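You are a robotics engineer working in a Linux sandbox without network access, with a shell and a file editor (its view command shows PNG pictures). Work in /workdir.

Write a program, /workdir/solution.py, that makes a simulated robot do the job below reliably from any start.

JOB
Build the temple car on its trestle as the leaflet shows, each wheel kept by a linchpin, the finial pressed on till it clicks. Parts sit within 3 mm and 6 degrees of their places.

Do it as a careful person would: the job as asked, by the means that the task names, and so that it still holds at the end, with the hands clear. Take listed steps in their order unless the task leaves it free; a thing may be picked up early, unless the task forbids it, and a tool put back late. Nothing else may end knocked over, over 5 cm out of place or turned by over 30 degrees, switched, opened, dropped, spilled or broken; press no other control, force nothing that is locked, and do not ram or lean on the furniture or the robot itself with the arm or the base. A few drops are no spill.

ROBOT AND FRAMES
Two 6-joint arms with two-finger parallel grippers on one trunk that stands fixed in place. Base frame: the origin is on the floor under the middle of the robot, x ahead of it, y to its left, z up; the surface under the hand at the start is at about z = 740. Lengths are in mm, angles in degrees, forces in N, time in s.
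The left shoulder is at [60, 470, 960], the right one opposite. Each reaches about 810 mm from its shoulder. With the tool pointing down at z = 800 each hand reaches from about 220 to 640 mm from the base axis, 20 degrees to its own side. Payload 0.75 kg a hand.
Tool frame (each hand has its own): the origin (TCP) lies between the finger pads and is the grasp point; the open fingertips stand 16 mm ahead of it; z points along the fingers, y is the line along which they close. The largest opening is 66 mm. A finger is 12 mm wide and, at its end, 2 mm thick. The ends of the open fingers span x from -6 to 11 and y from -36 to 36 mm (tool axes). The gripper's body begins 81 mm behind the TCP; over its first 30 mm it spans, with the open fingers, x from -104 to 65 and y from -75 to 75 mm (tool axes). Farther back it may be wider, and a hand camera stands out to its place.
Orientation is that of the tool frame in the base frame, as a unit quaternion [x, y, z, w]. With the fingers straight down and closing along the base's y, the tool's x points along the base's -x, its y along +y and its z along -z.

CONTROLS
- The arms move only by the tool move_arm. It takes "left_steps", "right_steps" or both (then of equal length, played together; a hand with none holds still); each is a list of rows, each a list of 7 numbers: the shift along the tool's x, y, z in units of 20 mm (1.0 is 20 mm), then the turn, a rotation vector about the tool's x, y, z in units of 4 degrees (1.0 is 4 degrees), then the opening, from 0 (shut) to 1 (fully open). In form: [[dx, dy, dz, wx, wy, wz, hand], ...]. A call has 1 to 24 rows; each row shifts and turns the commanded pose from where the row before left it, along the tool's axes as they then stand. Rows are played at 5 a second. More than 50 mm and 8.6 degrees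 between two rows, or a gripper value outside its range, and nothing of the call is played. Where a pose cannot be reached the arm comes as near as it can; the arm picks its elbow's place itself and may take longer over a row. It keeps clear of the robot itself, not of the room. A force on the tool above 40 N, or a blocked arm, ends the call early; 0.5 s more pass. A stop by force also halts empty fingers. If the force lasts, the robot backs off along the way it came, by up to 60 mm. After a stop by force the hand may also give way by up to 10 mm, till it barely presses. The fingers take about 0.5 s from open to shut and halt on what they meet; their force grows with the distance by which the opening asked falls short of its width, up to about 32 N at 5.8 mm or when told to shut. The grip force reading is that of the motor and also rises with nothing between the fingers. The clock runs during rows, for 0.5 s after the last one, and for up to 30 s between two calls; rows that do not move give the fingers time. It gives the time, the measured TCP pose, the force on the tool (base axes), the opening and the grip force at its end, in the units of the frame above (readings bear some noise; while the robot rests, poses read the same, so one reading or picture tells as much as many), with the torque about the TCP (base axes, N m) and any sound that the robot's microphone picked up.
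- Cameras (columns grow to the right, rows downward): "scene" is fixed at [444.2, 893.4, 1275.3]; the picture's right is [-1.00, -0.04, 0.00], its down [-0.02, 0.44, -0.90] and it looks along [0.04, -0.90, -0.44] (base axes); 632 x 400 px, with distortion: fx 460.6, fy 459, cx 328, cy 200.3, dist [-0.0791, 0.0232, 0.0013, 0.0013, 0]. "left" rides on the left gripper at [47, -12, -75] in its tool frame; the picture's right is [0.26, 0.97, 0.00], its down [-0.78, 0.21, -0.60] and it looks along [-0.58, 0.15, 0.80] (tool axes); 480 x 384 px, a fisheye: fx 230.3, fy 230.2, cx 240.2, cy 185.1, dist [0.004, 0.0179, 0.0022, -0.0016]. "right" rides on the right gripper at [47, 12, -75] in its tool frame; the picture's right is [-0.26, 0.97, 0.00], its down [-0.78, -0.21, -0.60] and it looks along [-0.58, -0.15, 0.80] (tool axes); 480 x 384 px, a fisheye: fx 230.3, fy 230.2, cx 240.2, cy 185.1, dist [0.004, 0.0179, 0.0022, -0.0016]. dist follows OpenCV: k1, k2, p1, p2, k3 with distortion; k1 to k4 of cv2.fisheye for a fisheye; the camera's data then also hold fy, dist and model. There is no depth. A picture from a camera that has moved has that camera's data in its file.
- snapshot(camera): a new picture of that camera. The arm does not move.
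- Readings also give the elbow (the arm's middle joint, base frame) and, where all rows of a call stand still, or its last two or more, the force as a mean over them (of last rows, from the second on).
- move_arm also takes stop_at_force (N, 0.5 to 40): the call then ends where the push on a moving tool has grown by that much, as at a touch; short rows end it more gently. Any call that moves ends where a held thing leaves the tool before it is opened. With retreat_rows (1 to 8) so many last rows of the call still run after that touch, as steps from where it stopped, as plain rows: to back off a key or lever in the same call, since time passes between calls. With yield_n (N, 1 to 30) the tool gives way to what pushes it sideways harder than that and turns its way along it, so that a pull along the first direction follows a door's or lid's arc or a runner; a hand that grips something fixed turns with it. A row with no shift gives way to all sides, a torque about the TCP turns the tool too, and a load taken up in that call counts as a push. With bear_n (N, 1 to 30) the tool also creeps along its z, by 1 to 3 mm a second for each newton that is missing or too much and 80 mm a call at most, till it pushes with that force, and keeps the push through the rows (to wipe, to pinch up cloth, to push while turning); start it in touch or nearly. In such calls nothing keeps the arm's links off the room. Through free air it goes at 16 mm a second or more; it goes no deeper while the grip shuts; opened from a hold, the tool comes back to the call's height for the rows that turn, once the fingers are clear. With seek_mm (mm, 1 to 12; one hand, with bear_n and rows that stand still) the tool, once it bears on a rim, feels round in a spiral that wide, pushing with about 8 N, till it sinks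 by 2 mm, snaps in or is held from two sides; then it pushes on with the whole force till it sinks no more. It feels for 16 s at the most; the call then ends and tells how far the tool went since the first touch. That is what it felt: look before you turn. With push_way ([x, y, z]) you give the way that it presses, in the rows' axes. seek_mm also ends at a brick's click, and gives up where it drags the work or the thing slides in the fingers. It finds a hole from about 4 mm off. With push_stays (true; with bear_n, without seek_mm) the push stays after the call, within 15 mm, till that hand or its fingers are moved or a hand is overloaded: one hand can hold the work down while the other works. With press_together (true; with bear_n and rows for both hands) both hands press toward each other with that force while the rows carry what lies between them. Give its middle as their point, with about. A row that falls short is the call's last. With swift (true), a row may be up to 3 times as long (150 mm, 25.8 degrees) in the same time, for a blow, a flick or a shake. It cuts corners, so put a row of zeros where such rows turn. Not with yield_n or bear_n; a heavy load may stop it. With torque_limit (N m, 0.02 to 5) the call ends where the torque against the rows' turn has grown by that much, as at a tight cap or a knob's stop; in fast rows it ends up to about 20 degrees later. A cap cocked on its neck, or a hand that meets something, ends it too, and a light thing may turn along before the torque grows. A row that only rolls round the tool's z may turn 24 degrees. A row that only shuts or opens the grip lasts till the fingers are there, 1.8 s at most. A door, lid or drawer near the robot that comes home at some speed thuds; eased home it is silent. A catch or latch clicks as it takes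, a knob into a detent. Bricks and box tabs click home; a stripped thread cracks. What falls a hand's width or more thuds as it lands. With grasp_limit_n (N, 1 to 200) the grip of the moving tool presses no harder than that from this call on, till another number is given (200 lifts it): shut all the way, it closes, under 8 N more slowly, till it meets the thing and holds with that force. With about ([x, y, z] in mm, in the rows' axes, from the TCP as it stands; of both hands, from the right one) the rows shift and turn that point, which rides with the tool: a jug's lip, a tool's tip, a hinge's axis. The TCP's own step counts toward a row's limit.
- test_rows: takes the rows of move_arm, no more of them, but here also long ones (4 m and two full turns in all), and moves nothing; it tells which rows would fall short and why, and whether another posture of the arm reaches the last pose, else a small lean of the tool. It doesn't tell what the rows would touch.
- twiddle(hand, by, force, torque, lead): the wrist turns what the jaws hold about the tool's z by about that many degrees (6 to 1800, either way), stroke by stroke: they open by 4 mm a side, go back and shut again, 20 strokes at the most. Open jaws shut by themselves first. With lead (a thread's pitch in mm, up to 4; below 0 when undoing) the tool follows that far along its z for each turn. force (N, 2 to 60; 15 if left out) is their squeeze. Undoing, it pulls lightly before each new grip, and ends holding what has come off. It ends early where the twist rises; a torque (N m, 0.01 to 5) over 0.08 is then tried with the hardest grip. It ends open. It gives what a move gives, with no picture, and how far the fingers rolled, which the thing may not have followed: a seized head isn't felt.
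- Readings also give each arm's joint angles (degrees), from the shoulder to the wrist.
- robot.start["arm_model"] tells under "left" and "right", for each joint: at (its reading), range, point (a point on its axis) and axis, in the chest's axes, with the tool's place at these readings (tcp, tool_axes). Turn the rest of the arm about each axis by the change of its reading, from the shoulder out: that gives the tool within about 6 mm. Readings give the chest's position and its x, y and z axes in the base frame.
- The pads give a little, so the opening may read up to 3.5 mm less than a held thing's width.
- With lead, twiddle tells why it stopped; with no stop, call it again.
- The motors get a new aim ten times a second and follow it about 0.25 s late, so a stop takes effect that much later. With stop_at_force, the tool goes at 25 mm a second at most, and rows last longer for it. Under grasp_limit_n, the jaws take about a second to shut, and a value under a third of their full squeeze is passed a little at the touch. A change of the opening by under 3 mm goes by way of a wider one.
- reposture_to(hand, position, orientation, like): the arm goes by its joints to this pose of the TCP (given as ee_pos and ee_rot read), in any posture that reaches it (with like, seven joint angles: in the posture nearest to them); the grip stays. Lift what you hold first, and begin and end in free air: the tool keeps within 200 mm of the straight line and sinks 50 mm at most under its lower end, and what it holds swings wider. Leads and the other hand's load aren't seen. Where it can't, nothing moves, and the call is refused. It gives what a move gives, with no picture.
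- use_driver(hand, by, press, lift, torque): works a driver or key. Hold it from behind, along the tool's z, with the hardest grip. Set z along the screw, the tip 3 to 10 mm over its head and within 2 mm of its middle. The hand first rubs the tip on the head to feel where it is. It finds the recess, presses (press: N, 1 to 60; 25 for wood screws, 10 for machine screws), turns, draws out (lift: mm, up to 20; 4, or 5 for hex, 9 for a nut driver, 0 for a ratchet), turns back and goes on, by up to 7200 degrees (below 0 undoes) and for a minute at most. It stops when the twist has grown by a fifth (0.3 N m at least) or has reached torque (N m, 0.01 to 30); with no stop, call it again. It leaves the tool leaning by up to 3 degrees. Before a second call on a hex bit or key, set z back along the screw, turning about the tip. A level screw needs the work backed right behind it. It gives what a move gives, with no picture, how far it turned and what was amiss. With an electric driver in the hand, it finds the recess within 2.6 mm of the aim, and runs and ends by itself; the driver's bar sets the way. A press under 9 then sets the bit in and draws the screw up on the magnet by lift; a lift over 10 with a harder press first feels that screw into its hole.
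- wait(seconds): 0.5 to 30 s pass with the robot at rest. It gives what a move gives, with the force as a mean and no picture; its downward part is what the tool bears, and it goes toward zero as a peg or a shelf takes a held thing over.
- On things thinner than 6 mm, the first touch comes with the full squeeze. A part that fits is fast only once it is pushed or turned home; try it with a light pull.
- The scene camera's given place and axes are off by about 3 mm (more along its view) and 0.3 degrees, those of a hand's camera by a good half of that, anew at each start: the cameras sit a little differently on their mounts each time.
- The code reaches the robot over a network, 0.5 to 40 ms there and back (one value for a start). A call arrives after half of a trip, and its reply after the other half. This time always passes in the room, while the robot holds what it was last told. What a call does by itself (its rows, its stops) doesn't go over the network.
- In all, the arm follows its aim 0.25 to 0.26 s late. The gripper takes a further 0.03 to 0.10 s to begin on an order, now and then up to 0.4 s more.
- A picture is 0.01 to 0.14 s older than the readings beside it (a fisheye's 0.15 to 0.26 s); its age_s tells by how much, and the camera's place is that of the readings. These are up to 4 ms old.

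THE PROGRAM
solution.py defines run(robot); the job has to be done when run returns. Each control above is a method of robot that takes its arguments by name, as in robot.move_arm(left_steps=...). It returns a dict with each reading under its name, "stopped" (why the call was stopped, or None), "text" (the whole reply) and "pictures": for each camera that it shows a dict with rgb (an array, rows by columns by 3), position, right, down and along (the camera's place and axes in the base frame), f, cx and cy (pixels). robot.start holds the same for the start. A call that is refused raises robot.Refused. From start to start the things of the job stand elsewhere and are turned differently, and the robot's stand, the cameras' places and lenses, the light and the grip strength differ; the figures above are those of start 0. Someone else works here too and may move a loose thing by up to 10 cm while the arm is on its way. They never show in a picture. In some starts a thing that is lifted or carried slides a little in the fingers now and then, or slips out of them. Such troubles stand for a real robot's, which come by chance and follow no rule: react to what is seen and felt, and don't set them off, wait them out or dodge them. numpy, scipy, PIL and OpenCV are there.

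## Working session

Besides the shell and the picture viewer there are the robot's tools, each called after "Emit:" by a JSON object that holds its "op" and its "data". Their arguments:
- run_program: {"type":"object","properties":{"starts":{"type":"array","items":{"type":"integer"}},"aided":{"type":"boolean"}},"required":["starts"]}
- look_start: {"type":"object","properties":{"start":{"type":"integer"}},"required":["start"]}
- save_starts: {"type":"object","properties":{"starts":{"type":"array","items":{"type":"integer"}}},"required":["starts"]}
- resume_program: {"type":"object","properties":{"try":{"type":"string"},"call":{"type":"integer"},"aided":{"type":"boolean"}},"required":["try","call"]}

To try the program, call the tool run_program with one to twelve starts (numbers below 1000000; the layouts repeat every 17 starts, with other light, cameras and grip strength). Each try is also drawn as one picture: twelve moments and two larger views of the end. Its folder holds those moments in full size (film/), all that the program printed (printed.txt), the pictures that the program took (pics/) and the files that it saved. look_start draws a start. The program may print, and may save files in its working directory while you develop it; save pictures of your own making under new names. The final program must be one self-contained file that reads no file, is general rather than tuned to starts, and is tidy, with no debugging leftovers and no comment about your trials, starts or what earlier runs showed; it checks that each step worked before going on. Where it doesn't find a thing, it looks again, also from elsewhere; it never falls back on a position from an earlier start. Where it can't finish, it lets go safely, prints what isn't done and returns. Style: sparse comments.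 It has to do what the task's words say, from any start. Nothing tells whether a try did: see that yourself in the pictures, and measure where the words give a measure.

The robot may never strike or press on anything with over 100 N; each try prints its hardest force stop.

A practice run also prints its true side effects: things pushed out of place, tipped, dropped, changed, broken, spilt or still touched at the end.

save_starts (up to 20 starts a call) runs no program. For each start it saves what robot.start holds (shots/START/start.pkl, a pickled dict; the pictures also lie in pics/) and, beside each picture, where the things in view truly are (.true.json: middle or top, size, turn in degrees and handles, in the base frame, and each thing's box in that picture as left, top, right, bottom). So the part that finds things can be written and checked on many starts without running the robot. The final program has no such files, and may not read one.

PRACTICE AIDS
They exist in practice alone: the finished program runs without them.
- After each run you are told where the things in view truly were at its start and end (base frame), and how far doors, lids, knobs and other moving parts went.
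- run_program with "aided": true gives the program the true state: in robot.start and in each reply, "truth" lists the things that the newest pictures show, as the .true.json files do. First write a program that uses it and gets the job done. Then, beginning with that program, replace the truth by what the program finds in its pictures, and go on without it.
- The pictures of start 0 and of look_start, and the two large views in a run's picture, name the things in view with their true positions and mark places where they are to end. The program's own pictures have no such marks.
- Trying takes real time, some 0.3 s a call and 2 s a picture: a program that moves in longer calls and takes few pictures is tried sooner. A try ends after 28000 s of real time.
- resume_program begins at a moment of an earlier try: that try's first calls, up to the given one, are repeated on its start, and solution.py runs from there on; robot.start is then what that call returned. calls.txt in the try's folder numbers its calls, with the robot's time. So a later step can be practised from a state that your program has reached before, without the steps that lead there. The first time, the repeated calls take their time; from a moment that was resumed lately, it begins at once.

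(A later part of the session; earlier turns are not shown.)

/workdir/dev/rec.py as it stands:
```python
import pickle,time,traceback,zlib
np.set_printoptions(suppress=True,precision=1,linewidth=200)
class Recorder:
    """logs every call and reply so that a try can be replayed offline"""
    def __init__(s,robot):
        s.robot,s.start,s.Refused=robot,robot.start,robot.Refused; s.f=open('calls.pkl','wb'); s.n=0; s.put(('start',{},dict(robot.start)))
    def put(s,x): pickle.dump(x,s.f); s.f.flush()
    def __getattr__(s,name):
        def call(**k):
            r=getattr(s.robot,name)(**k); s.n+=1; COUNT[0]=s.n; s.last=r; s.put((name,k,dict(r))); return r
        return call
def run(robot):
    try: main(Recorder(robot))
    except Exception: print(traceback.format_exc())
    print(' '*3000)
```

```bash
cd /workdir && wc -l src/*.py && cat build.sh
```

```text
  100 src/a_base.py
  176 src/b_shapes.py
  124 src/c_models.py
  219 src/d_vision.py
   92 src/dd_find.py
  250 src/e_arm.py
  116 src/f_motion.py
  192 src/g_sight.py
  133 src/h_grasp.py
  120 src/i_fit.py
  162 src/j_main.py
 1684 total
#!/bin/sh
# build.sh [dev script]: with a script, wraps its main(robot) in the recorder
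cd /workdir
if [ -n "$1" ]; then cat src/[a-y]*.py "$@" dev/note.py dev/rec.py > solution.py; else cat src/*.py > solution.py; fi
python -m py_compile solution.py
```

```bash
cd /workdir && cat src/a_base.py src/b_shapes.py src/c_models.py
```

```text
"""Builds the temple car with two arms, guided by edge models of the parts in the hand cameras."""
import collections
import copy
import functools
import itertools

import cv2
import numpy as np
from scipy.optimize import least_squares
from scipy.spatial.distance import cdist
from scipy.spatial.transform import Rotation

EX, EY, EZ = np.eye(3)
DEG = np.pi / 180
SIDE = {'left': 1, 'right': -1}
CORNERS = [(1, 1), (1, -1), (-1, 1), (-1, -1)]
norm = np.linalg.norm


class Trouble(Exception):
    """A step did not work and has to be tried anew."""


def unit(v):
    v = np.asarray(v, float)
    return v / np.maximum(norm(v, axis=-1, keepdims=True), 1e-12)


def skew(v):
    return np.array([[0, -v[2], v[1]], [v[2], 0, -v[0]], [-v[1], v[0], 0]])


def rot(v):
    a = norm(v)
    if a < 1e-12:
        return np.eye(3)
    k = skew(np.asarray(v) / a)
    return np.eye(3) + np.sin(a) * k + (1 - np.cos(a)) * k @ k


def rotvec(m):
    return Rotation.from_matrix(m[:3, :3]).as_rotvec()


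def angle(a, b):
    return np.arctan2(norm(skew(a) @ b), np.dot(a, b))


def swing(a, b):
    """The shortest turn that takes direction a to direction b."""
    axis = skew(a) @ b
    if norm(axis) < 1e-9:
        axis = skew(a) @ (EX if abs(a[0]) < 0.9 else EY)
    return rot(unit(axis) * angle(a, b))


def frame(p=(0, 0, 0), r=np.eye(3)):
    t = np.eye(4)
    t[:3, :3], t[:3, 3] = r, p
    return t


def inv(t):
    return frame(-t[:3, :3].T @ t[:3, 3], t[:3, :3].T)


def apply(t, x):
    return np.asarray(x, float) @ t[:3, :3].T + t[:3, 3]


def turns(axis, angles):
    """Frames turned about one axis by each of the angles."""
    k, a = np.pad(skew(axis), (0, 1)), np.asarray(angles, float)[..., None, None]
    return np.eye(4) + np.sin(a) * k + (1 - np.cos(a)) * (k @ k)


def circle(count):
    return np.arange(count) * 2 * np.pi / count


def shifted(t, d):
    return frame(d) @ t


def nudged(t, d):
    """Shifts t by d[:3] and turns it about its own origin by d[3:], in the outer frame's axes."""
    return frame(t[:3, 3] + d[:3], rot(d[3:]) @ t[:3, :3])


def offset(a, b):
    """The nudge that takes b to a."""
    return np.r_[a[:3, 3] - b[:3, 3], rotvec(a[:3, :3] @ b[:3, :3].T)]


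def spread(shift, turn, axes=np.eye(4)):
    """Covariance of a nudge from its deviations in mm and degrees along the axes of a frame."""
    root = np.kron(np.eye(2), axes[:3, :3]) * np.r_[np.ones(3) * shift, np.ones(3) * turn * DEG]
    return root @ root.T


# ---------------------------------------------------------------- shapes

PAINTS = {
    'none': (110, 100, 80), 'mat': (172, 157, 117), 'table': (112, 72, 43), 'teak': (120, 80, 48),
    'beech': (190, 146, 82), 'red': (182, 52, 38), 'yellow': (186, 136, 28), 'green': (52, 88, 42),
    'pink': (190, 88, 105), 'white': (208, 198, 162), 'orange': (200, 88, 28), 'blue': (48, 68, 124),
    'gold': (170, 120, 28), 'black': (42, 35, 25), 'hole': (35, 20, 8), 'socket': (50, 30, 20), 'hand': (35, 32, 28)}
PAINT = {name: i for i, name in enumerate(PAINTS)}
PALETTE = np.array(list(PAINTS.values()), float) / PAINTS['mat']


class Lathe:
    """A turned shape: (radius, height, paint from here on), running upward on the outside."""

    def __init__(self, profile, at=np.eye(4)):
        self.at = at
        self.r, self.z = np.array([p[:2] for p in profile], float).T
        names = itertools.accumulate((p[2:] for p in profile[:-1]), lambda a, b: b or a)
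        self.paint = np.array([PAINT[n[0]] for n in names])
        self.dr, self.dz = np.diff(self.r), np.diff(self.z)
        self.length = np.hypot(self.dr, self.dz)
        self.nr, self.nz = self.dz / self.length, -self.dr / self.length
        self.middle = EZ * (self.z.min() + self.z.max()) / 2
        self.radius = np.hypot(self.r, self.z - self.middle[2]).max()
        self.corners = np.array([(a * self.r.max(), b * self.r.max(), z)
                                 for a, b in CORNERS for z in (self.z.min(), self.z.max())])

    def cast(self, o, d):
        nr, nz = self.nr, self.nz
        c0 = nr * self.r[:-1] + nz * (self.z[:-1] - o[2])
        c1 = -nz * d[:, 2:]
        dd, od, oo = (d[:, :2] ** 2).sum(1)[:, None], (d[:, :2] @ o[:2])[:, None], o[:2] @ o[:2]
        a, b, c = nr ** 2 * dd - c1 ** 2, nr ** 2 * od - c0 * c1, nr ** 2 * oo - c0 ** 2
        with np.errstate(all='ignore'):
            root = np.where(np.abs(nr) < 1e-6, 0, np.sqrt(b * b - a * c))
            t = (-b - np.sign(nr) * root) / a
            r = np.sqrt(dd * t * t + 2 * od * t + oo) - self.r[:-1]
            z = o[2] + t * d[:, 2:] - self.z[:-1]
            s = (r * self.dr + z * self.dz) / self.length ** 2
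            t = np.where((t > 0) & (s >= 0) & (s <= 1) & (np.abs(r * nr + z * nz) < 1e-3), t, np.inf)
        k, t = t.argmin(1), t.min(1)
        out = unit(o[:2] + np.minimum(t, 1e5)[:, None] * d[:, :2])
        return t, self.paint[k], np.c_[out * nr[k, None], nz[k]]

    def edges(self, o, pitch):
        step = pitch * norm(o - self.middle)
        far, way = np.hypot(*o[:2]) + 1e-9, np.arctan2(o[1], o[0])
        lean = self.nz * (o[2] - self.z[:-1]) - self.nr * self.r[:-1]
        points, tangents = [np.zeros((0, 3))], [np.zeros((0, 3))]
        for k in np.flatnonzero(self.r > 0.3):
            i, j = max(k - 1, 0), min(k, len(lean) - 1)
            count = max(8, int(2 * np.pi * self.r[k] / step))
            a = (np.arange(count) + 0.37 * k) * 2 * np.pi / count
            seen = self.nr[[i, j], None] * far * np.cos(a) + lean[[i, j], None] > 0
            marked = i == j or self.paint[i] != self.paint[j] or \
                self.nr[i] * self.nr[j] + self.nz[i] * self.nz[j] < 0.3
            a = a[seen.any(0) if marked else seen[0] != seen[1]] + way
            points.append(np.c_[self.r[k] * np.cos(a), self.r[k] * np.sin(a), 0 * a + self.z[k]])
            tangents.append(np.c_[-np.sin(a), np.cos(a), 0 * a])
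        for k in np.flatnonzero(np.abs(lean) < np.abs(self.nr) * far):
            count = int(self.length[k] / step + 0.7)
            for sign in (1, -1):
                a = way + sign * np.arccos(-lean[k] / (self.nr[k] * far))
                out = np.array([np.cos(a), np.sin(a), 0])
                along = out * self.dr[k] + EZ * self.dz[k]
                s = (np.arange(count) + 0.5)[:, None] / max(count, 1)
                points.append(out * self.r[k] + EZ * self.z[k] + s * along)
                tangents.append(0 * s + along / self.length[k])
        return np.vstack(points), np.vstack(tangents)

    def distance(self, x):
        r = np.hypot(x[:, 0], x[:, 1])[:, None] - np.maximum(self.r[:-1], self.r[1:])
        z = np.abs(x[:, 2:] - self.z[:-1] - self.dz / 2) - np.abs(self.dz) / 2
        return (np.hypot(np.maximum(r, 0), np.maximum(z, 0)) + np.minimum(np.maximum(r, z), 0)).min(1)


class Box:
    """A box by its spans; with taper, the x and y spans at its upper end differ."""

    def __init__(self, x, y, z, paint, top=None, taper=None):
        ends = (x, y), taper or (x, y)
        grid = np.array([[[(a, b, c) for a in sorted(xs)] for b in sorted(ys)] for (xs, ys), c in zip(ends, z)], float)
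        self.at, self.corners = np.eye(4), grid.reshape(8, 3)
        self.middle = self.corners.mean(0)
        self.radius = norm(self.corners - self.middle, axis=1).max()
        faces = np.array([grid.take(i, k).reshape(4, 3) for k in range(3) for i in (0, 1)])
        normal = unit(np.cross(faces[:, 3] - faces[:, 0], faces[:, 2] - faces[:, 1]))
        self.normal = normal * np.sign((normal * (faces[:, 0] - self.middle)).sum(1))[:, None]
        self.level = (self.normal * faces[:, 0]).sum(1)
        self.paint = np.array([PAINT[name] for name in [paint, top or paint] + 4 * [paint]])
        self.lines = [(grid.take(j, m).take(i, k), 2 * k + i, 2 * m + j)
                      for k, m in ((0, 1), (0, 2), (1, 2)) for i in (0, 1) for j in (0, 1)]

    def cast(self, o, d):
        slope = d @ self.normal.T
        with np.errstate(all='ignore'):
            t = (self.level - self.normal @ o) / slope
        enter, leave = np.where(slope < 0, t, -np.inf), np.where(slope >= 0, t, np.inf).min(1)
        k, t = enter.argmax(1), enter.max(1)
        return np.where((t > 0) & (t < leave), t, np.inf), self.paint[k], self.normal[k]

    def edges(self, o, pitch):
        step = 1.5 * pitch * max(norm(o - self.middle), self.radius)
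        seen = self.normal @ o > self.level
        points, tangents = [np.zeros((0, 3))], [np.zeros((0, 3))]
        for (a, b), i, j in self.lines:
            count = int(norm(b - a) / step + 0.5)
            if count and (seen[i] or seen[j]):
                points.append(a + (np.arange(count)[:, None] + 0.5) / count * (b - a))
                tangents.append(np.tile(unit(b - a), (count, 1)))
        return np.vstack(points), np.vstack(tangents)

    def distance(self, x):
        q = x @ self.normal.T - self.level
        return norm(np.maximum(q, 0), axis=1) + np.minimum(q.max(1), 0)


class CrossHole(Lathe):
    """The mouth of an upright hole in a round bar that runs along y."""

    def __init__(self, bore, bar, at):
        super().__init__([(bore, bar + 0.02, 'hole'), (0, bar + 0.02)], at)
        self.bar = bar

    def edges(self, o, pitch):
        points, tangents = super().edges(o, pitch / 2)
        points[:, 2] = np.sqrt(self.bar ** 2 - points[:, 0] ** 2) + 0.02
        return points, tangents


class Thing:
    """Shapes with exact edges, and bulk that only hides things or stands in the way."""

    def __init__(self, shapes, bulk=(), pose=np.eye(4)):
        self.shapes, self.solids, self.pose = shapes, list(shapes) + list(bulk), pose


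def cast(things, eye, rays):
    """Distance, paint, surface normal and index of the first thing on each ray."""
    far, paint = np.full(len(rays), np.inf), np.zeros(len(rays), int)
    normal, which = np.tile(EZ, (len(rays), 1)), np.full(len(rays), -1)
    for n, thing in enumerate(things):
        for shape in thing.solids:
            at = thing.pose @ shape.at
            to = apply(at, shape.middle) - eye
            gap = to @ to - shape.radius ** 2
            k = np.flatnonzero(rays @ to > np.sqrt(gap)) if gap > 0 else np.arange(len(rays))
            if len(k):
                t, p, m = shape.cast((eye - at[:3, 3]) @ at[:3, :3], rays[k] @ at[:3, :3])
                hit = t < far[k]
                k = k[hit]
                far[k], paint[k], normal[k], which[k] = t[hit], p[hit], m[hit] @ at[:3, :3].T, n
    return far, paint, normal, which


def clearance(balls, things, most=30.0):
    """The least gap between each set of balls (x, y, z, radius) and the things."""
    centres, radii = balls[..., :3].reshape(-1, 3), balls[..., 3].ravel()
    gap = np.full(len(radii), most)
    if len(radii):
        low, high = balls[..., :3].min(-2).reshape(-1, 3), balls[..., :3].max(-2).reshape(-1, 3)
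        index = np.arange(len(radii)).reshape(len(low), -1)
        for thing in things:
            for shape in thing.solids:
                at = thing.pose @ shape.at
                box, pad = apply(at, shape.corners), most + radii.max()
                k = index[((low < box.max(0) + pad) & (high > box.min(0) - pad)).all(1)].ravel()
                k = k[np.maximum(box.min(0) - centres[k], centres[k] - box.max(0)).max(1) < radii[k] + gap[k]]
                gap[k] = np.minimum(gap[k], shape.distance(apply(inv(at), centres[k])) - radii[k])
    return gap.reshape(balls.shape[:-1]).min(-1)


def shaded(paint, normal):
    return PALETTE[paint] * (0.68 + 0.32 * normal[:, 2:])


# ---------------------------------------------------------------- the kit, in the frame of its board

DECK, AXLE, TABLE = 61.7, 31.8, -18.0


def span(half, middle=0.0):
    return middle - half, middle + half


def sockets(height):
    return [Lathe([(5.4, 0.02, 'socket'), (0, 0.02)], frame((38 * a, 38 * b, height))) for a, b in CORNERS]


def board_model():
    shapes = [Box((-194, 114), span(424), (-2, 0), 'mat'), Box(span(83.7), span(45.6), (0, 20.9), 'teak')]
    for s in (1, -1):
        shapes += [Box(span(12.9, -35), span(35.8, 182.5 * s), (0, 21.3), 'teak'),
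                   Box(span(14.9, 55), span(43.8, 182.5 * s), (0, 13.1), 'teak'),
                   Box(span(29.5, 30), span(3.8, 325 + 20 * s), (0, 8.2), 'teak')]
        shapes += [Box(span(19.6, -125), span(3.2, y + 9.6 * s), (0, 11.3), 'teak') for y in (-215, -150, 150, 215)]
    return Thing(shapes, [Box((-200, 120), span(430), (TABLE, -1), 'teak'),
                          Box((-236, 500), span(700), (-60, TABLE), 'table'),
                          Box((-260, -236), span(700), (-60, TABLE), 'none')] +
                 [Box(span(3, 80 * s), span(30), (20, 32), 'teak') for s in (1, -1)] +
                 [Box(span(2.5, 18 * s - 125), span(7, y * t), (0, 6), 'teak') for s, t in CORNERS for y in (150, 215)])


def car_model():
    shapes = [Box(span(69.9), span(49.9), (50.3, DECK), 'red'),
              Lathe([(3.8, DECK, 'beech'), (3.8, 69), (2.8, 70), (0, 70)])] + sockets(DECK)
    for a, b in CORNERS:
        shapes += [Lathe([(9.2, 40, 'yellow'), (9.2, 52.4), (6, 52.4, 'beech'), (6, 91.8), (4.5, 93.8), (0, 93.8)],
                         frame((48 * a, 0, AXLE), swing(EZ, b * EY))),
                   CrossHole(2, 6, frame((48 * a, 82 * b, AXLE)))]
    return Thing(shapes, [Box(span(76), span(50), (42, 46), 'yellow'), Box(span(68), span(48), (45, 52), 'yellow'),
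                          Box(span(64), span(36), (20, 45), 'hole')])


def dome(paint, band, radius, *curve):
    return [Lathe([(0, 0, 'hole'), (4.3, 0, paint), (radius - 1, 0), (radius, 1.3), (radius, 3, band),
                   (radius, 5.7, paint), *curve, (4.3, curve[-1][1], 'hole'), (0, curve[-1][1])])]


class Kind:
    """A sort of part: the heights and radii at which it may be gripped, and the tilts in which it can rest."""

    def __init__(self, name, depth, shapes, grips, rests):
        self.name, self.depth, self.shapes, self.grips, self.rests = name, depth, shapes, grips, rests
        corners = np.vstack([apply(shape.at, shape.corners) for shape in shapes])
        self.low, self.high = corners[:, 2].min(), corners[:, 2].max()
        self.middle, self.radius = EZ * (self.low + self.high) / 2, corners[:, 0].max()
        self.size = norm(corners - self.middle, axis=1).max()
        self.flips = [np.eye(4)] + [frame(2 * self.middle) @ turns(EX, np.pi)] * (rests[0] == 90)
        rng, found = np.random.default_rng(0), []
        for eye in 1000 * unit(rng.normal(size=(60, 3))):
            rays = unit(self.middle + self.size * rng.uniform(-1, 1, (500, 3)) - eye)
            far, paint, normal, _ = cast([Thing(shapes)], eye, rays)
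            found.append(np.c_[eye + np.minimum(far, 1e4)[:, None] * rays, normal, paint][paint > 0])
        found = np.vstack(found)
        gaps, order = np.full(len(found), np.inf), [0]
        for _ in range(299):
            gaps = np.minimum(gaps, norm(found[:, :3] - found[order[-1], :3], axis=1))
            order.append(gaps.argmax())
        self.skin, self.normals, self.paints = found[order, :3], found[order, 3:6], found[order, 6].astype(int)
        near = cdist(self.skin, found[:, :3]) < 3
        plain = ((near & (self.paints[:, None] == found[:, 6])).sum(1) / near.sum(1)) ** 4
        self.weights = plain / np.sqrt(np.bincount(self.paints, plain)[self.paints] + 5)
        self.weights /= self.weights.mean()
        self.balls = np.c_[self.skin - self.normals, np.full(len(order), 1.0)][:90]


class Part(Thing):
    def __init__(self, kind, pose=None):
        super().__init__(kind.shapes, pose=pose)
        self.kind, self.fitted, self.doubtful, self.confirmed, self.tried = kind, False, False, 0, []

    @property
    def middle(self):
        return apply(self.pose, self.kind.middle)

    def gap(self, place):
        """How far the part's middle is from that of a place, in the place's axes."""
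        return apply(inv(place), self.middle) - self.kind.middle

    def sits_at(self, place):
        lean = min(angle((self.pose @ flip)[:3, 2], place[:3, 2]) for flip in self.kind.flips)
        return norm(self.gap(place)) < 2.4 and lean < 5.5 * DEG


WHEEL = Kind('wheel', 40, [Lathe([
    (7, -9, 'yellow'), (11.8, -9), (11.8, -5.25, 'red'), (14.7, -5.25, 'green'), (18.8, -5.25, 'red'),
    (23.2, -5.25, 'yellow'), (25.5, -5.25, 'red'), (28.4, -5.25), (28.4, 5.25), (25.5, 5.25, 'yellow'),
    (23.2, 5.25, 'red'), (18.8, 5.25, 'green'), (14.7, 5.25, 'red'), (11.8, 5.25, 'yellow'), (11.8, 9),
    (7, 9, 'hole'), (7, -9)])], [(0, 28.4)], (90, 0))
PIN = Kind('linchpin', 20, [Lathe([
    (0, 0, 'beech'), (1, 0.1), (1.75, 1.8), (1.75, 20, 'black'), (5.8, 20), (5.8, 29.5), (4.7, 33), (2.7, 36),
    (0, 36)])], [(26.5, 5.8)], (82,))
SEAT = Kind('lotus seat', 8.3, [Lathe([
    (0, 0, 'hole'), (4.3, 0, 'pink'), (15.9, 0), (15.9, 10.2), (11.3, 10.2), (11.5, 16.5), (18.3, 26), (18.3, 27.7),
    (5.6, 27.7, 'white'), (8.9, 34), (6.3, 41.8), (0, 48)])], [(6.5, 15.9), (27, 18)], (0, 86))
PILLAR = Kind('pillar', 11, [Lathe([
    (0, 0, 'beech'), (3.4, 0), (4.9, 2.3), (4.9, 11, 'green'), (8.9, 11), (8.9, 13.1, 'yellow'), (8.9, 18.2, 'green'),
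    (8.9, 19.5), (6, 24.4), (7.6, 42, 'red'), (7.6, 48, 'green'), (6, 65.6), (8.9, 70.5), (8.9, 71.8, 'yellow'),
    (8.9, 76.9, 'green'), (8.9, 79), (4.9, 79, 'beech'), (4.9, 87.7), (3.4, 90), (0, 90)])],
    [(45, 7.5), (75, 8.9)], (90, 0))
ROOF = Kind('roof', 11, [Box(span(51.9), span(51.9), (0, 7.3), 'red'), Lathe([
    (29, 7.3, 'green'), (29.6, 9, 'yellow'), (29.6, 19.5), (25.7, 24.2), (4, 24.2, 'beech'), (4, 89.5), (2.8, 91),
    (0, 91)])] + sockets(7.3), [(45, 4)], (0, 122))
ORANGE = Kind('orange dome', 67, dome('orange', 'black', 27, (26, 10.4), (21.7, 15.8), (14.8, 18)), [(6, 27)], (0, 180))
BLUE = Kind('blue dome', 49, dome('blue', 'beech', 22, (20.2, 10.7), (16.1, 15.2), (11.2, 17)), [(6, 22)], (0, 180))
WHITE = Kind('white dome', 32, dome('white', 'red', 17, (16.6, 10.5), (14, 16.7), (8.5, 22)), [(7, 17)], (0, 180))
FINIAL = Kind('finial', 10, [Lathe([
    (0, 0, 'gold'), (8.7, 0), (8.7, 10.6), (5.4, 14), (7.9, 17.5), (6.5, 21.6), (2.9, 29), (0, 35.5)])],
    [(7.5, 8.7)], (0, 92))
KINDS = WHEEL, PIN, SEAT, PILLAR, ROOF, ORANGE, BLUE, WHITE, FINIAL

RACKS = [(kind, frame((x, y * s, 3))) for kind, x, ys in ((PIN, -35, (160, 205)), (PILLAR, 55, (155, 210)))
         for y in ys for s in (1, -1)]
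STEPS = ([(WHEEL, frame((48 * a, 62.4 * b, AXLE), swing(EZ, b * EY))) for a, b in CORNERS] +
         [(PIN, frame((48 * a, 82 * b, 18.4))) for a, b in CORNERS] + [(SEAT, frame(62 * EZ))] +
         [(PILLAR, frame((38 * a, 38 * b, 51))) for a, b in CORNERS] +
         [(kind, frame((130.3 + z) * EZ)) for kind, z in ((ROOF, 0), (ORANGE, 24), (BLUE, 42), (WHITE, 59), (FINIAL, 81))])
```

```bash
cd /workdir && cat src/d_vision.py src/dd_find.py
```

```text
# ---------------------------------------------------------------- pictures

GRID = 4


def tone(rgb):
    """Log brightness and two colour ratios."""
    rgb = rgb + 0.1
    total = rgb.sum(-1)
    return np.stack([0.3 * np.log(total), 1.2 * (rgb[..., 0] - rgb[..., 1]) / total,
                     1.2 * (rgb[..., 1] - rgb[..., 2]) / total], -1)


def lookup(image, uv):
    flat = np.asarray(uv, np.float32).reshape(-1, 2)
    rows = np.resize(flat, (len(flat) // 1024 + 1, 1024, 2))
    out = cv2.remap(image, rows, None, cv2.INTER_LINEAR, borderMode=cv2.BORDER_REPLICATE)
    return out.reshape((-1,) + image.shape[2:])[:len(flat)].reshape(uv.shape[:-1] + image.shape[2:])


class View:
    """A picture with the pose of its camera."""

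    def __init__(self, picture):
        self.raw = np.asarray(picture['rgb'])
        axes = np.c_[picture['right'], picture['down'], picture['along']]
        self.pose = frame(picture['position'], Rotation.from_matrix(axes).as_matrix())
        self.f = np.array([picture['f'], picture.get('fy', picture['f'])])
        self.centre = np.array([picture['cx'], picture['cy']])
        self.dist = np.r_[picture.get('dist', []), np.zeros(5)][:5]
        self.fisheye = picture.get('model') == 'fisheye'
        self.size = np.array(self.raw.shape[1::-1])
        self.usable = np.zeros(self.raw.shape[:2], np.uint8)
        self.usable[3:-3, 3:-3] = 1
        if self.fisheye:
            rim = cv2.morphologyEx((self.raw.max(2) < 6).astype(np.uint8), cv2.MORPH_OPEN, np.ones((7, 7)))
            v, u = np.indices(rim.shape)
            rim[np.hypot(u - self.centre[0], v - self.centre[1]) < 0.95 * self.f[0]] = 0
            self.usable[cv2.dilate(rim, np.ones((13, 13))) > 0] = 0
        self.lens, self.hands = self.usable, []
        self.balance(PAINTS['mat'])

    def balance(self, mat):
        self.rgb, self.ceiling = (self.raw / np.asarray(mat)).astype(np.float32), 255 / np.asarray(mat)
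        self.tone = tone(cv2.GaussianBlur(self.rgb, (0, 0), 0.7))

    def pixels(self, x):
        x = apply(inv(self.pose), x)
        k = self.dist
        if self.fisheye:
            r = np.hypot(x[..., 0], x[..., 1]) + 1e-12
            a = np.minimum(np.arctan2(r, x[..., 2]), 1.6)
            s = a * a
            xy = x[..., :2] * (a * (1 + s * (k[0] + s * (k[1] + s * (k[2] + s * k[3])))) / r)[..., None]
        else:
            u, v = np.moveaxis(np.clip(x[..., :2] / np.maximum(x[..., 2:], 1e-6), -1.5, 1.5), -1, 0)
            s = u * u + v * v
            g = 1 + s * (k[0] + s * (k[1] + s * k[4]))
            xy = np.stack([u * g + 2 * k[2] * u * v + k[3] * (s + 2 * u * u),
                           v * g + 2 * k[3] * u * v + k[2] * (s + 2 * v * v)], -1)
        return xy * self.f + self.centre

    def rays(self, uv):
        xy = ((np.asarray(uv, float) - self.centre) / self.f).reshape(-1, 1, 2)
        if self.fisheye:
            xy = cv2.fisheye.undistortPoints(xy, np.eye(3), self.dist[:4])
        else:
            xy = cv2.undistortPoints(xy, np.eye(3), self.dist)
        return unit(np.c_[xy[:, 0], np.ones(len(xy))]) @ self.pose[:3, :3].T

    def expect(self, things):
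        """The paints that the things would show, on a coarse grid."""
        v, u = np.indices(self.size[::-1] // GRID) * GRID + (GRID - 1) / 2
        return cast(things, self.pose[:3, 3], self.rays(np.dstack([u, v])))[1].reshape(u.shape)

    def hide(self, things):
        hidden = cv2.dilate(np.uint8(self.expect(things) > 0), np.ones((3, 3)))
        self.usable = self.lens * (1 - cv2.resize(hidden, self.size, interpolation=cv2.INTER_NEAREST))

    def shows(self, uv):
        k = np.clip(np.rint(uv), 0, self.size - 1).astype(int)
        return self.usable[k[..., 1], k[..., 0]] > 0


class Outline:
    """The edges of some things that a view should show, with the colours expected on both sides."""

    def __init__(self, view, things, scene, pitch=3.0):
        self.view = view
        eye, pixel = view.pose[:3, 3], 1 / view.f[0]
        points, tangents, owner = [], [], []
        for thing in things:
            for shape in thing.shapes:
                at = thing.pose @ shape.at
                x, t = shape.edges((eye - at[:3, 3]) @ at[:3, :3], pitch * pixel)
                owner.append(np.full(len(x), len(points)))
                points.append(apply(at, x))
                tangents.append(t @ at[:3, :3].T)
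        x, t, owner = np.vstack(points), np.vstack(tangents), np.concatenate(owner)
        keep = view.shows(view.pixels(x))
        x, t, owner = x[keep], t[keep], owner[keep]
        far = norm(x - eye, axis=1)
        ray = (x - eye) / far[:, None]
        side = unit(np.cross(t, ray))
        rays = np.vstack([ray + s * pixel * side for s in (0, -0.8, 0.8, -2.2, 2.2)])
        depth, paint, normal, _ = cast(scene, eye, unit(rays))
        colour, paint = shaded(paint, normal).reshape(5, -1, 3), paint.reshape(5, -1)
        jump = tone(0.6 * colour[2] + 0.4 * colour[4]) - tone(0.6 * colour[1] + 0.4 * colour[3])
        pale = (np.sort(paint[1:3], 0).T == (PAINT['mat'], PAINT['white'])).all(1)
        unknown = (paint[1:3] == PAINT['none']).any(0) & (paint[1] != paint[2])
        jump[pale], jump[unknown] = (0.06, 0, 0), (0.14, 0, 0)
        keep = (depth[:len(x)] > far - 0.7) & (norm(jump, axis=1) > 0.05) & (np.abs((t * ray).sum(1)) < 0.97)
        keep &= (paint[1:3] == paint[3:]).any(0)
        normal = normal.reshape(5, -1, 3)
        facing = -(normal[1:3] * ray).sum(2).min(0)
        bold = np.minimum(norm(jump, axis=1) / 0.25, 1) * (0.4 + 0.6 * (paint[1:3] == paint[3:]).all(0))
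        bold *= np.where((normal[1] * normal[2]).sum(1) > 0.95, np.clip(3 * facing - 0.8, 0.1, 1), 1)
        self.x, self.side, self.jump = x[keep], (side * far[:, None] * pixel)[keep], jump[keep]
        self.paint, self.owner, self.vague, self.bold = paint[1:3, keep], owner[keep], (pale | unknown)[keep], bold[keep]

    def project(self, x, move=np.eye(4)):
        uv = self.view.pixels(x)
        return uv, unit(self.view.pixels(x + self.side @ move[:3, :3].T) - uv)

    def slopes(self, x, pivot):
        """How each point's pixel moves with a nudge about the pivot."""
        uv = self.view.pixels(x)
        j = np.stack([(self.view.pixels(x + 0.01 * e) - uv) / 0.01 for e in np.eye(3)], -1)
        return np.concatenate([j, np.cross((x - pivot)[:, None], j)], -1)

    def search(self, uv, normal, reach):
        """How far off, along its normal, the picture shows each edge, and how clearly."""
        s = np.arange(-np.ceil(reach) - 1.5, np.ceil(reach) + 1.6, 0.5)
        along = normal[:, ::-1] * (1, -1)
        at = uv[:, None, None] + normal[:, None, None] * s[:, None, None] + along[:, None, None] * [[-0.8], [0.8]]
        line = lookup(self.view.rgb, at).mean(2)
        shade = tone(line)
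        jump, s = shade[:, 4:] - shade[:, :-4], s[2:-2]
        want = norm(self.jump, axis=1)[:, None]
        match = (jump * (self.jump / want)[:, None]).sum(2)
        match[self.vague] = norm(jump[self.vague], axis=2)
        match *= np.clip(match / (norm(jump, axis=2) + 1e-6), 0, 1) ** 2
        quality = np.clip(match / (0.45 * want + 0.02), 0, 1.5)
        slope = norm(line[:, 3:-1] - line[:, 1:-3] + 0.5 * (line[:, 4:] - line[:, :-4]), axis=2)
        peak = (slope[:, 1:-1] >= slope[:, :-2]) & (slope[:, 1:-1] > slope[:, 2:])
        k = 1 + (peak * quality[:, 1:-1] * np.exp(-0.5 * (s[1:-1] / reach) ** 2)).argmax(1)
        i = np.arange(len(uv))
        a, b, c = slope[i, k - 1], slope[i, k], slope[i, k + 1]
        miss = s[k] + 0.25 * np.clip((c - a) / np.maximum(2 * b - a - c, 1e-6), -1, 1)
        good = peak[i, k - 1] & self.view.shows(uv + normal * miss[:, None])
        return miss, good * np.clip((quality[i, k] - 0.2) / 0.5, 0, 1)


class Fit:
    """Moves outlines, as one rigid body, onto the edges in their pictures."""

    def __init__(self, outlines, pivot, cov, start=np.zeros(6)):
        self.outlines = [o for o in outlines if len(o.x)]
        self.pivot, self.prior, self.cov = np.array(pivot, float), cov, cov
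        self.nudge, self.info = np.array(start), np.zeros((6, 6))
        self.share, self.count, self.total = 0.0, 0.0, sum(o.bold.sum() for o in outlines)

    @property
    def move(self):
        return nudged(frame(self.pivot), self.nudge) @ frame(-self.pivot)

    def rough(self, draws=1500):
        """Random search within the prior, on pictures that are blurred less and less."""
        if not self.outlines:
            return self
        rng = np.random.default_rng(0)
        sets = []
        for o in self.outlines:
            k = np.argsort(rng.random(len(o.x)) + o.vague)[:400 // len(self.outlines)]
            uv, normal = o.project(o.x)
            want = norm(o.jump[k], axis=1)[:, None]
            sets.append((o.view, uv[k], normal[k], o.slopes(o.x[k], self.pivot), o.jump[k] / want / (want + 0.1)))
        mean, cov, stiff = self.nudge, self.prior, np.linalg.inv(self.prior)
        for _ in range(5):
            tries = np.vstack([mean, rng.multivariate_normal(mean, cov, draws, method='eigh')])
            score = -0.004 * np.einsum('ni,ij,nj->n', tries, stiff, tries)
            for view, uv, normal, slopes, jump in sets:
                at = uv + (tries @ slopes.reshape(-1, 6).T).reshape(len(tries), -1, 2)
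                blur = float(np.clip(0.2 * np.median(at.std(0)), 1, 4))
                image = cv2.GaussianBlur(view.tone, (0, 0), 0.7 * blur)
                seen = lookup(image, at + normal * blur) - lookup(image, at - normal * blur)
                match = np.einsum('nki,ki->nk', seen, jump.astype(np.float32))
                match *= np.abs(match) / (norm(seen, axis=2) * norm(jump, axis=1) + 1e-6)
                score += (np.clip(match, -0.2, 0.6) * view.shows(at)).mean(1) / len(sets)
            best = tries[np.argsort(-score)[:25]]
            mean, cov = best[0], 0.7 * (best - best[0]).T @ (best - best[0]) / len(best) + 0.02 * cov
            draws = 500
        self.nudge = mean
        return self

    def fine(self, reaches=(4, 2.5, 1.5)):
        stiff = np.linalg.inv(self.prior)
        for reach in reaches if self.outlines else ():
            rows, move = [], self.move
            for o in self.outlines:
                x = apply(move, o.x)
                o.uv, o.normal = o.project(x, move)
                o.miss, o.clear = o.search(o.uv, o.normal, reach)
                j = np.einsum('ni,nij->nj', o.normal, o.slopes(x, self.pivot + self.nudge[:3]))
                rows.append(np.c_[j, o.miss, o.clear, o.bold])
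            rows = np.vstack(rows)
            j, (miss, clear, bold) = rows[:, :6], rows[:, 6:].T
            step = np.zeros(6)
            for scale in np.geomspace(reach / 2, max(reach / 5, 0.5), 5):
                w = clear * bold / (1 + ((miss - j @ step) / scale) ** 2) ** 1.5
                self.info = (j.T * w) @ j
                self.cov = np.linalg.inv(self.info + stiff)
                step = self.cov @ ((j.T * w) @ miss - stiff @ self.nudge)
            self.nudge = self.nudge + step
            self.count = float((bold * clear * (np.abs(miss - j @ step) < 1)).sum())
            self.share = self.count / self.total
        return self


class Evidence:
    """How much better each paint explains the pixels of a view than what is known to be there."""

    def __init__(self, view):
        self.view = view
        seen = tone(cv2.resize(view.rgb, view.size // 2, interpolation=cv2.INTER_AREA)) / 0.035
        light, glare = np.mgrid[0.35:1.2:9j, 0:0.72:7j].reshape(2, -1, 1)
        looks = tone(np.minimum(np.hypot(PALETTE[:, None] * light, glare * (1, 1.05, 1.2)), view.ceiling)) / 0.035
        odd = (4 * (light - 0.85) ** 2 + 3 * glare ** 2).ravel()
        cost = np.array([(cdist(seen.reshape(-1, 3), look, 'sqeuclidean') / 2 + odd).min(1) for look in looks])
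        ring = np.uint8(np.rint(np.hypot(*np.mgrid[-4:5, -4:5])) == 4)
        pit = np.clip(1.5 * (cv2.erode(seen[..., 0], ring) - seen[..., 0] - 1), 0, 4).ravel()
        pale, dark = [PAINT['mat'], PAINT['white']], PALETTE.max(1) < 0.3
        cost[pale], cost[dark] = np.maximum(cost[pale].min(0), pit), np.minimum(cost[dark].min(0), 5 - 1.2 * pit)
        cost[PAINT['none']] = 0
        self.cost = np.minimum(cost, 5).astype(np.float32).reshape((-1,) + seen.shape[:2])
        v, u = np.indices(seen.shape[:2]) * 2 + 0.5
        self.rays = view.rays(np.dstack([u, v]))
        self.known, self.depth = np.full(u.shape, 4, np.float32), np.full(u.shape, 1e4, np.float32)

    def explain(self, things):
        far, paint = (a.reshape(self.depth.shape) for a in cast(things, self.view.pose[:3, 3], self.rays)[:2])
        paint[far > np.where(self.depth < 1e4, self.depth, np.inf)] = -1
        self.depth = np.minimum(self.depth, far).astype(np.float32)
        for p in np.unique(paint[paint >= 0]):
            near = cv2.dilate(np.uint8(paint == p), None) > 0
            self.known[near] = np.minimum(self.known[near], self.cost[p][near])
        return self

    def odds(self, x, paints):
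        """The odds for the paints at the points x, and whether the view shows these points."""
        uv = self.view.pixels(x)
        half = (uv - 0.5) / 2
        shown = self.view.shows(uv) & (lookup(self.depth, half) > norm(x - self.view.pose[:3, 3], axis=-1) - 6)
        odds = np.zeros(shown.shape)
        for p in np.unique(paints):
            odds[..., paints == p] = lookup(np.clip(self.known - self.cost[p], -2, 2) / 2, half[..., paints == p, :])
        return odds * shown, shown

    def rate(self, kind, poses, count=None):
        """Summed odds and visible area of a part in each of the poses."""
        turn = poses[:, :3, :3].swapaxes(1, 2)
        x = kind.skin[:count] @ turn + poses[:, None, :3, 3]
        to = self.view.pose[:3, 3] - x
        area = np.maximum((kind.normals[:count] @ turn * to).sum(2), 0) * 250 / np.maximum((to * to).sum(2), 150 ** 2)
        odds, shown = self.odds(x, kind.paints[:count])
        area *= kind.weights[:count]
        return 4 * np.array([(area * odds).mean(1), (area * shown).mean(1)])


def resting(kind, spots, turn):
    """Poses with these turns in which a part lies on the spots."""
    poses = turn.copy()
    poses[:, :3, 3] = spots - turn[:, :3, :3] @ kind.middle * (1, 1, 0)
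    poses[:, 2, 3] -= (turn[:, 2, :3] @ kind.skin.T).min(1)
    return poses


def likely_spots(kind, evidence, ground):
    """Spots on a grid of the ground over which the views show the paints of a part, the best first."""
    top = resting(kind, np.zeros(3), turns(EY, [kind.rests[0] * DEG]))[0]
    up, score = (kind.normals @ top[2, :3] > 0.3) & (kind.weights > 0.5), 0
    for p in np.unique(kind.paints[up]):
        patch = apply(top, kind.skin[up & (kind.paints == p)])
        x, votes, seen = ground + np.median(patch[:, 2]) * EZ, 0, 0.6
        for e in evidence:
            odds, shown = e.odds(x[:, :, None], np.array([p]))
            weight = (300 / norm(x - e.view.pose[:3, 3], axis=2)) ** 2
            votes, seen = votes + weight * odds[..., 0].clip(-0.5), seen + weight * shown[..., 0]
        score += len(patch) ** 0.25 * cv2.GaussianBlur(votes / seen, (0, 0), 0.15 * patch[:, :2].std() + 0.3)
    peaks = (score == cv2.dilate(score, np.ones((9, 9)))) & (seen > 1)
    return ground[peaks][np.argsort(-score[peaks])]


def likely_pose(kind, evidence, spot, tilt, leaning):
    """Searches the poses near a spot and a resting tilt for the one that the colours favour."""
    rng, count = np.random.default_rng(0), 500
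    free = np.array([1, 1, 0.15, 0, 0, 1]).clip(leaning)
    spin = rng.uniform(0, 2 * np.pi, (2, count))
    turn = turns(EZ, spin[0]) @ turns(EY, tilt * DEG + leaning * rng.normal(0, 30 * DEG, count))
    spots = spot + rng.normal(size=(count, 3)) * (4 + 0.15 * kind.size) * free[:3]
    poses, centre = resting(kind, spots, turn @ turns(EZ, spin[1] if kind is ROOF else -spin[0])), frame(kind.middle)
    for scale in (4, 3, 2, 1.4, 1, 0):
        score = sum(e.rate(kind, poses, 100 if scale > 2 else None)[0] for e in evidence)
        best = poses[np.argsort(-score)[:8]]
        poses, noise = np.repeat(best @ centre, 15, 0), rng.normal(0, scale, (120, 6)) * free
        poses[:, :3, 3] += 0.6 * noise[:, :3]
        poses[:, :3, :3] = Rotation.from_rotvec(noise[:, 3:] * 1.2 / kind.size).as_matrix() @ poses[:, :3, :3]
        poses = np.concatenate([best, poses @ inv(centre)])
    return best[0]
```

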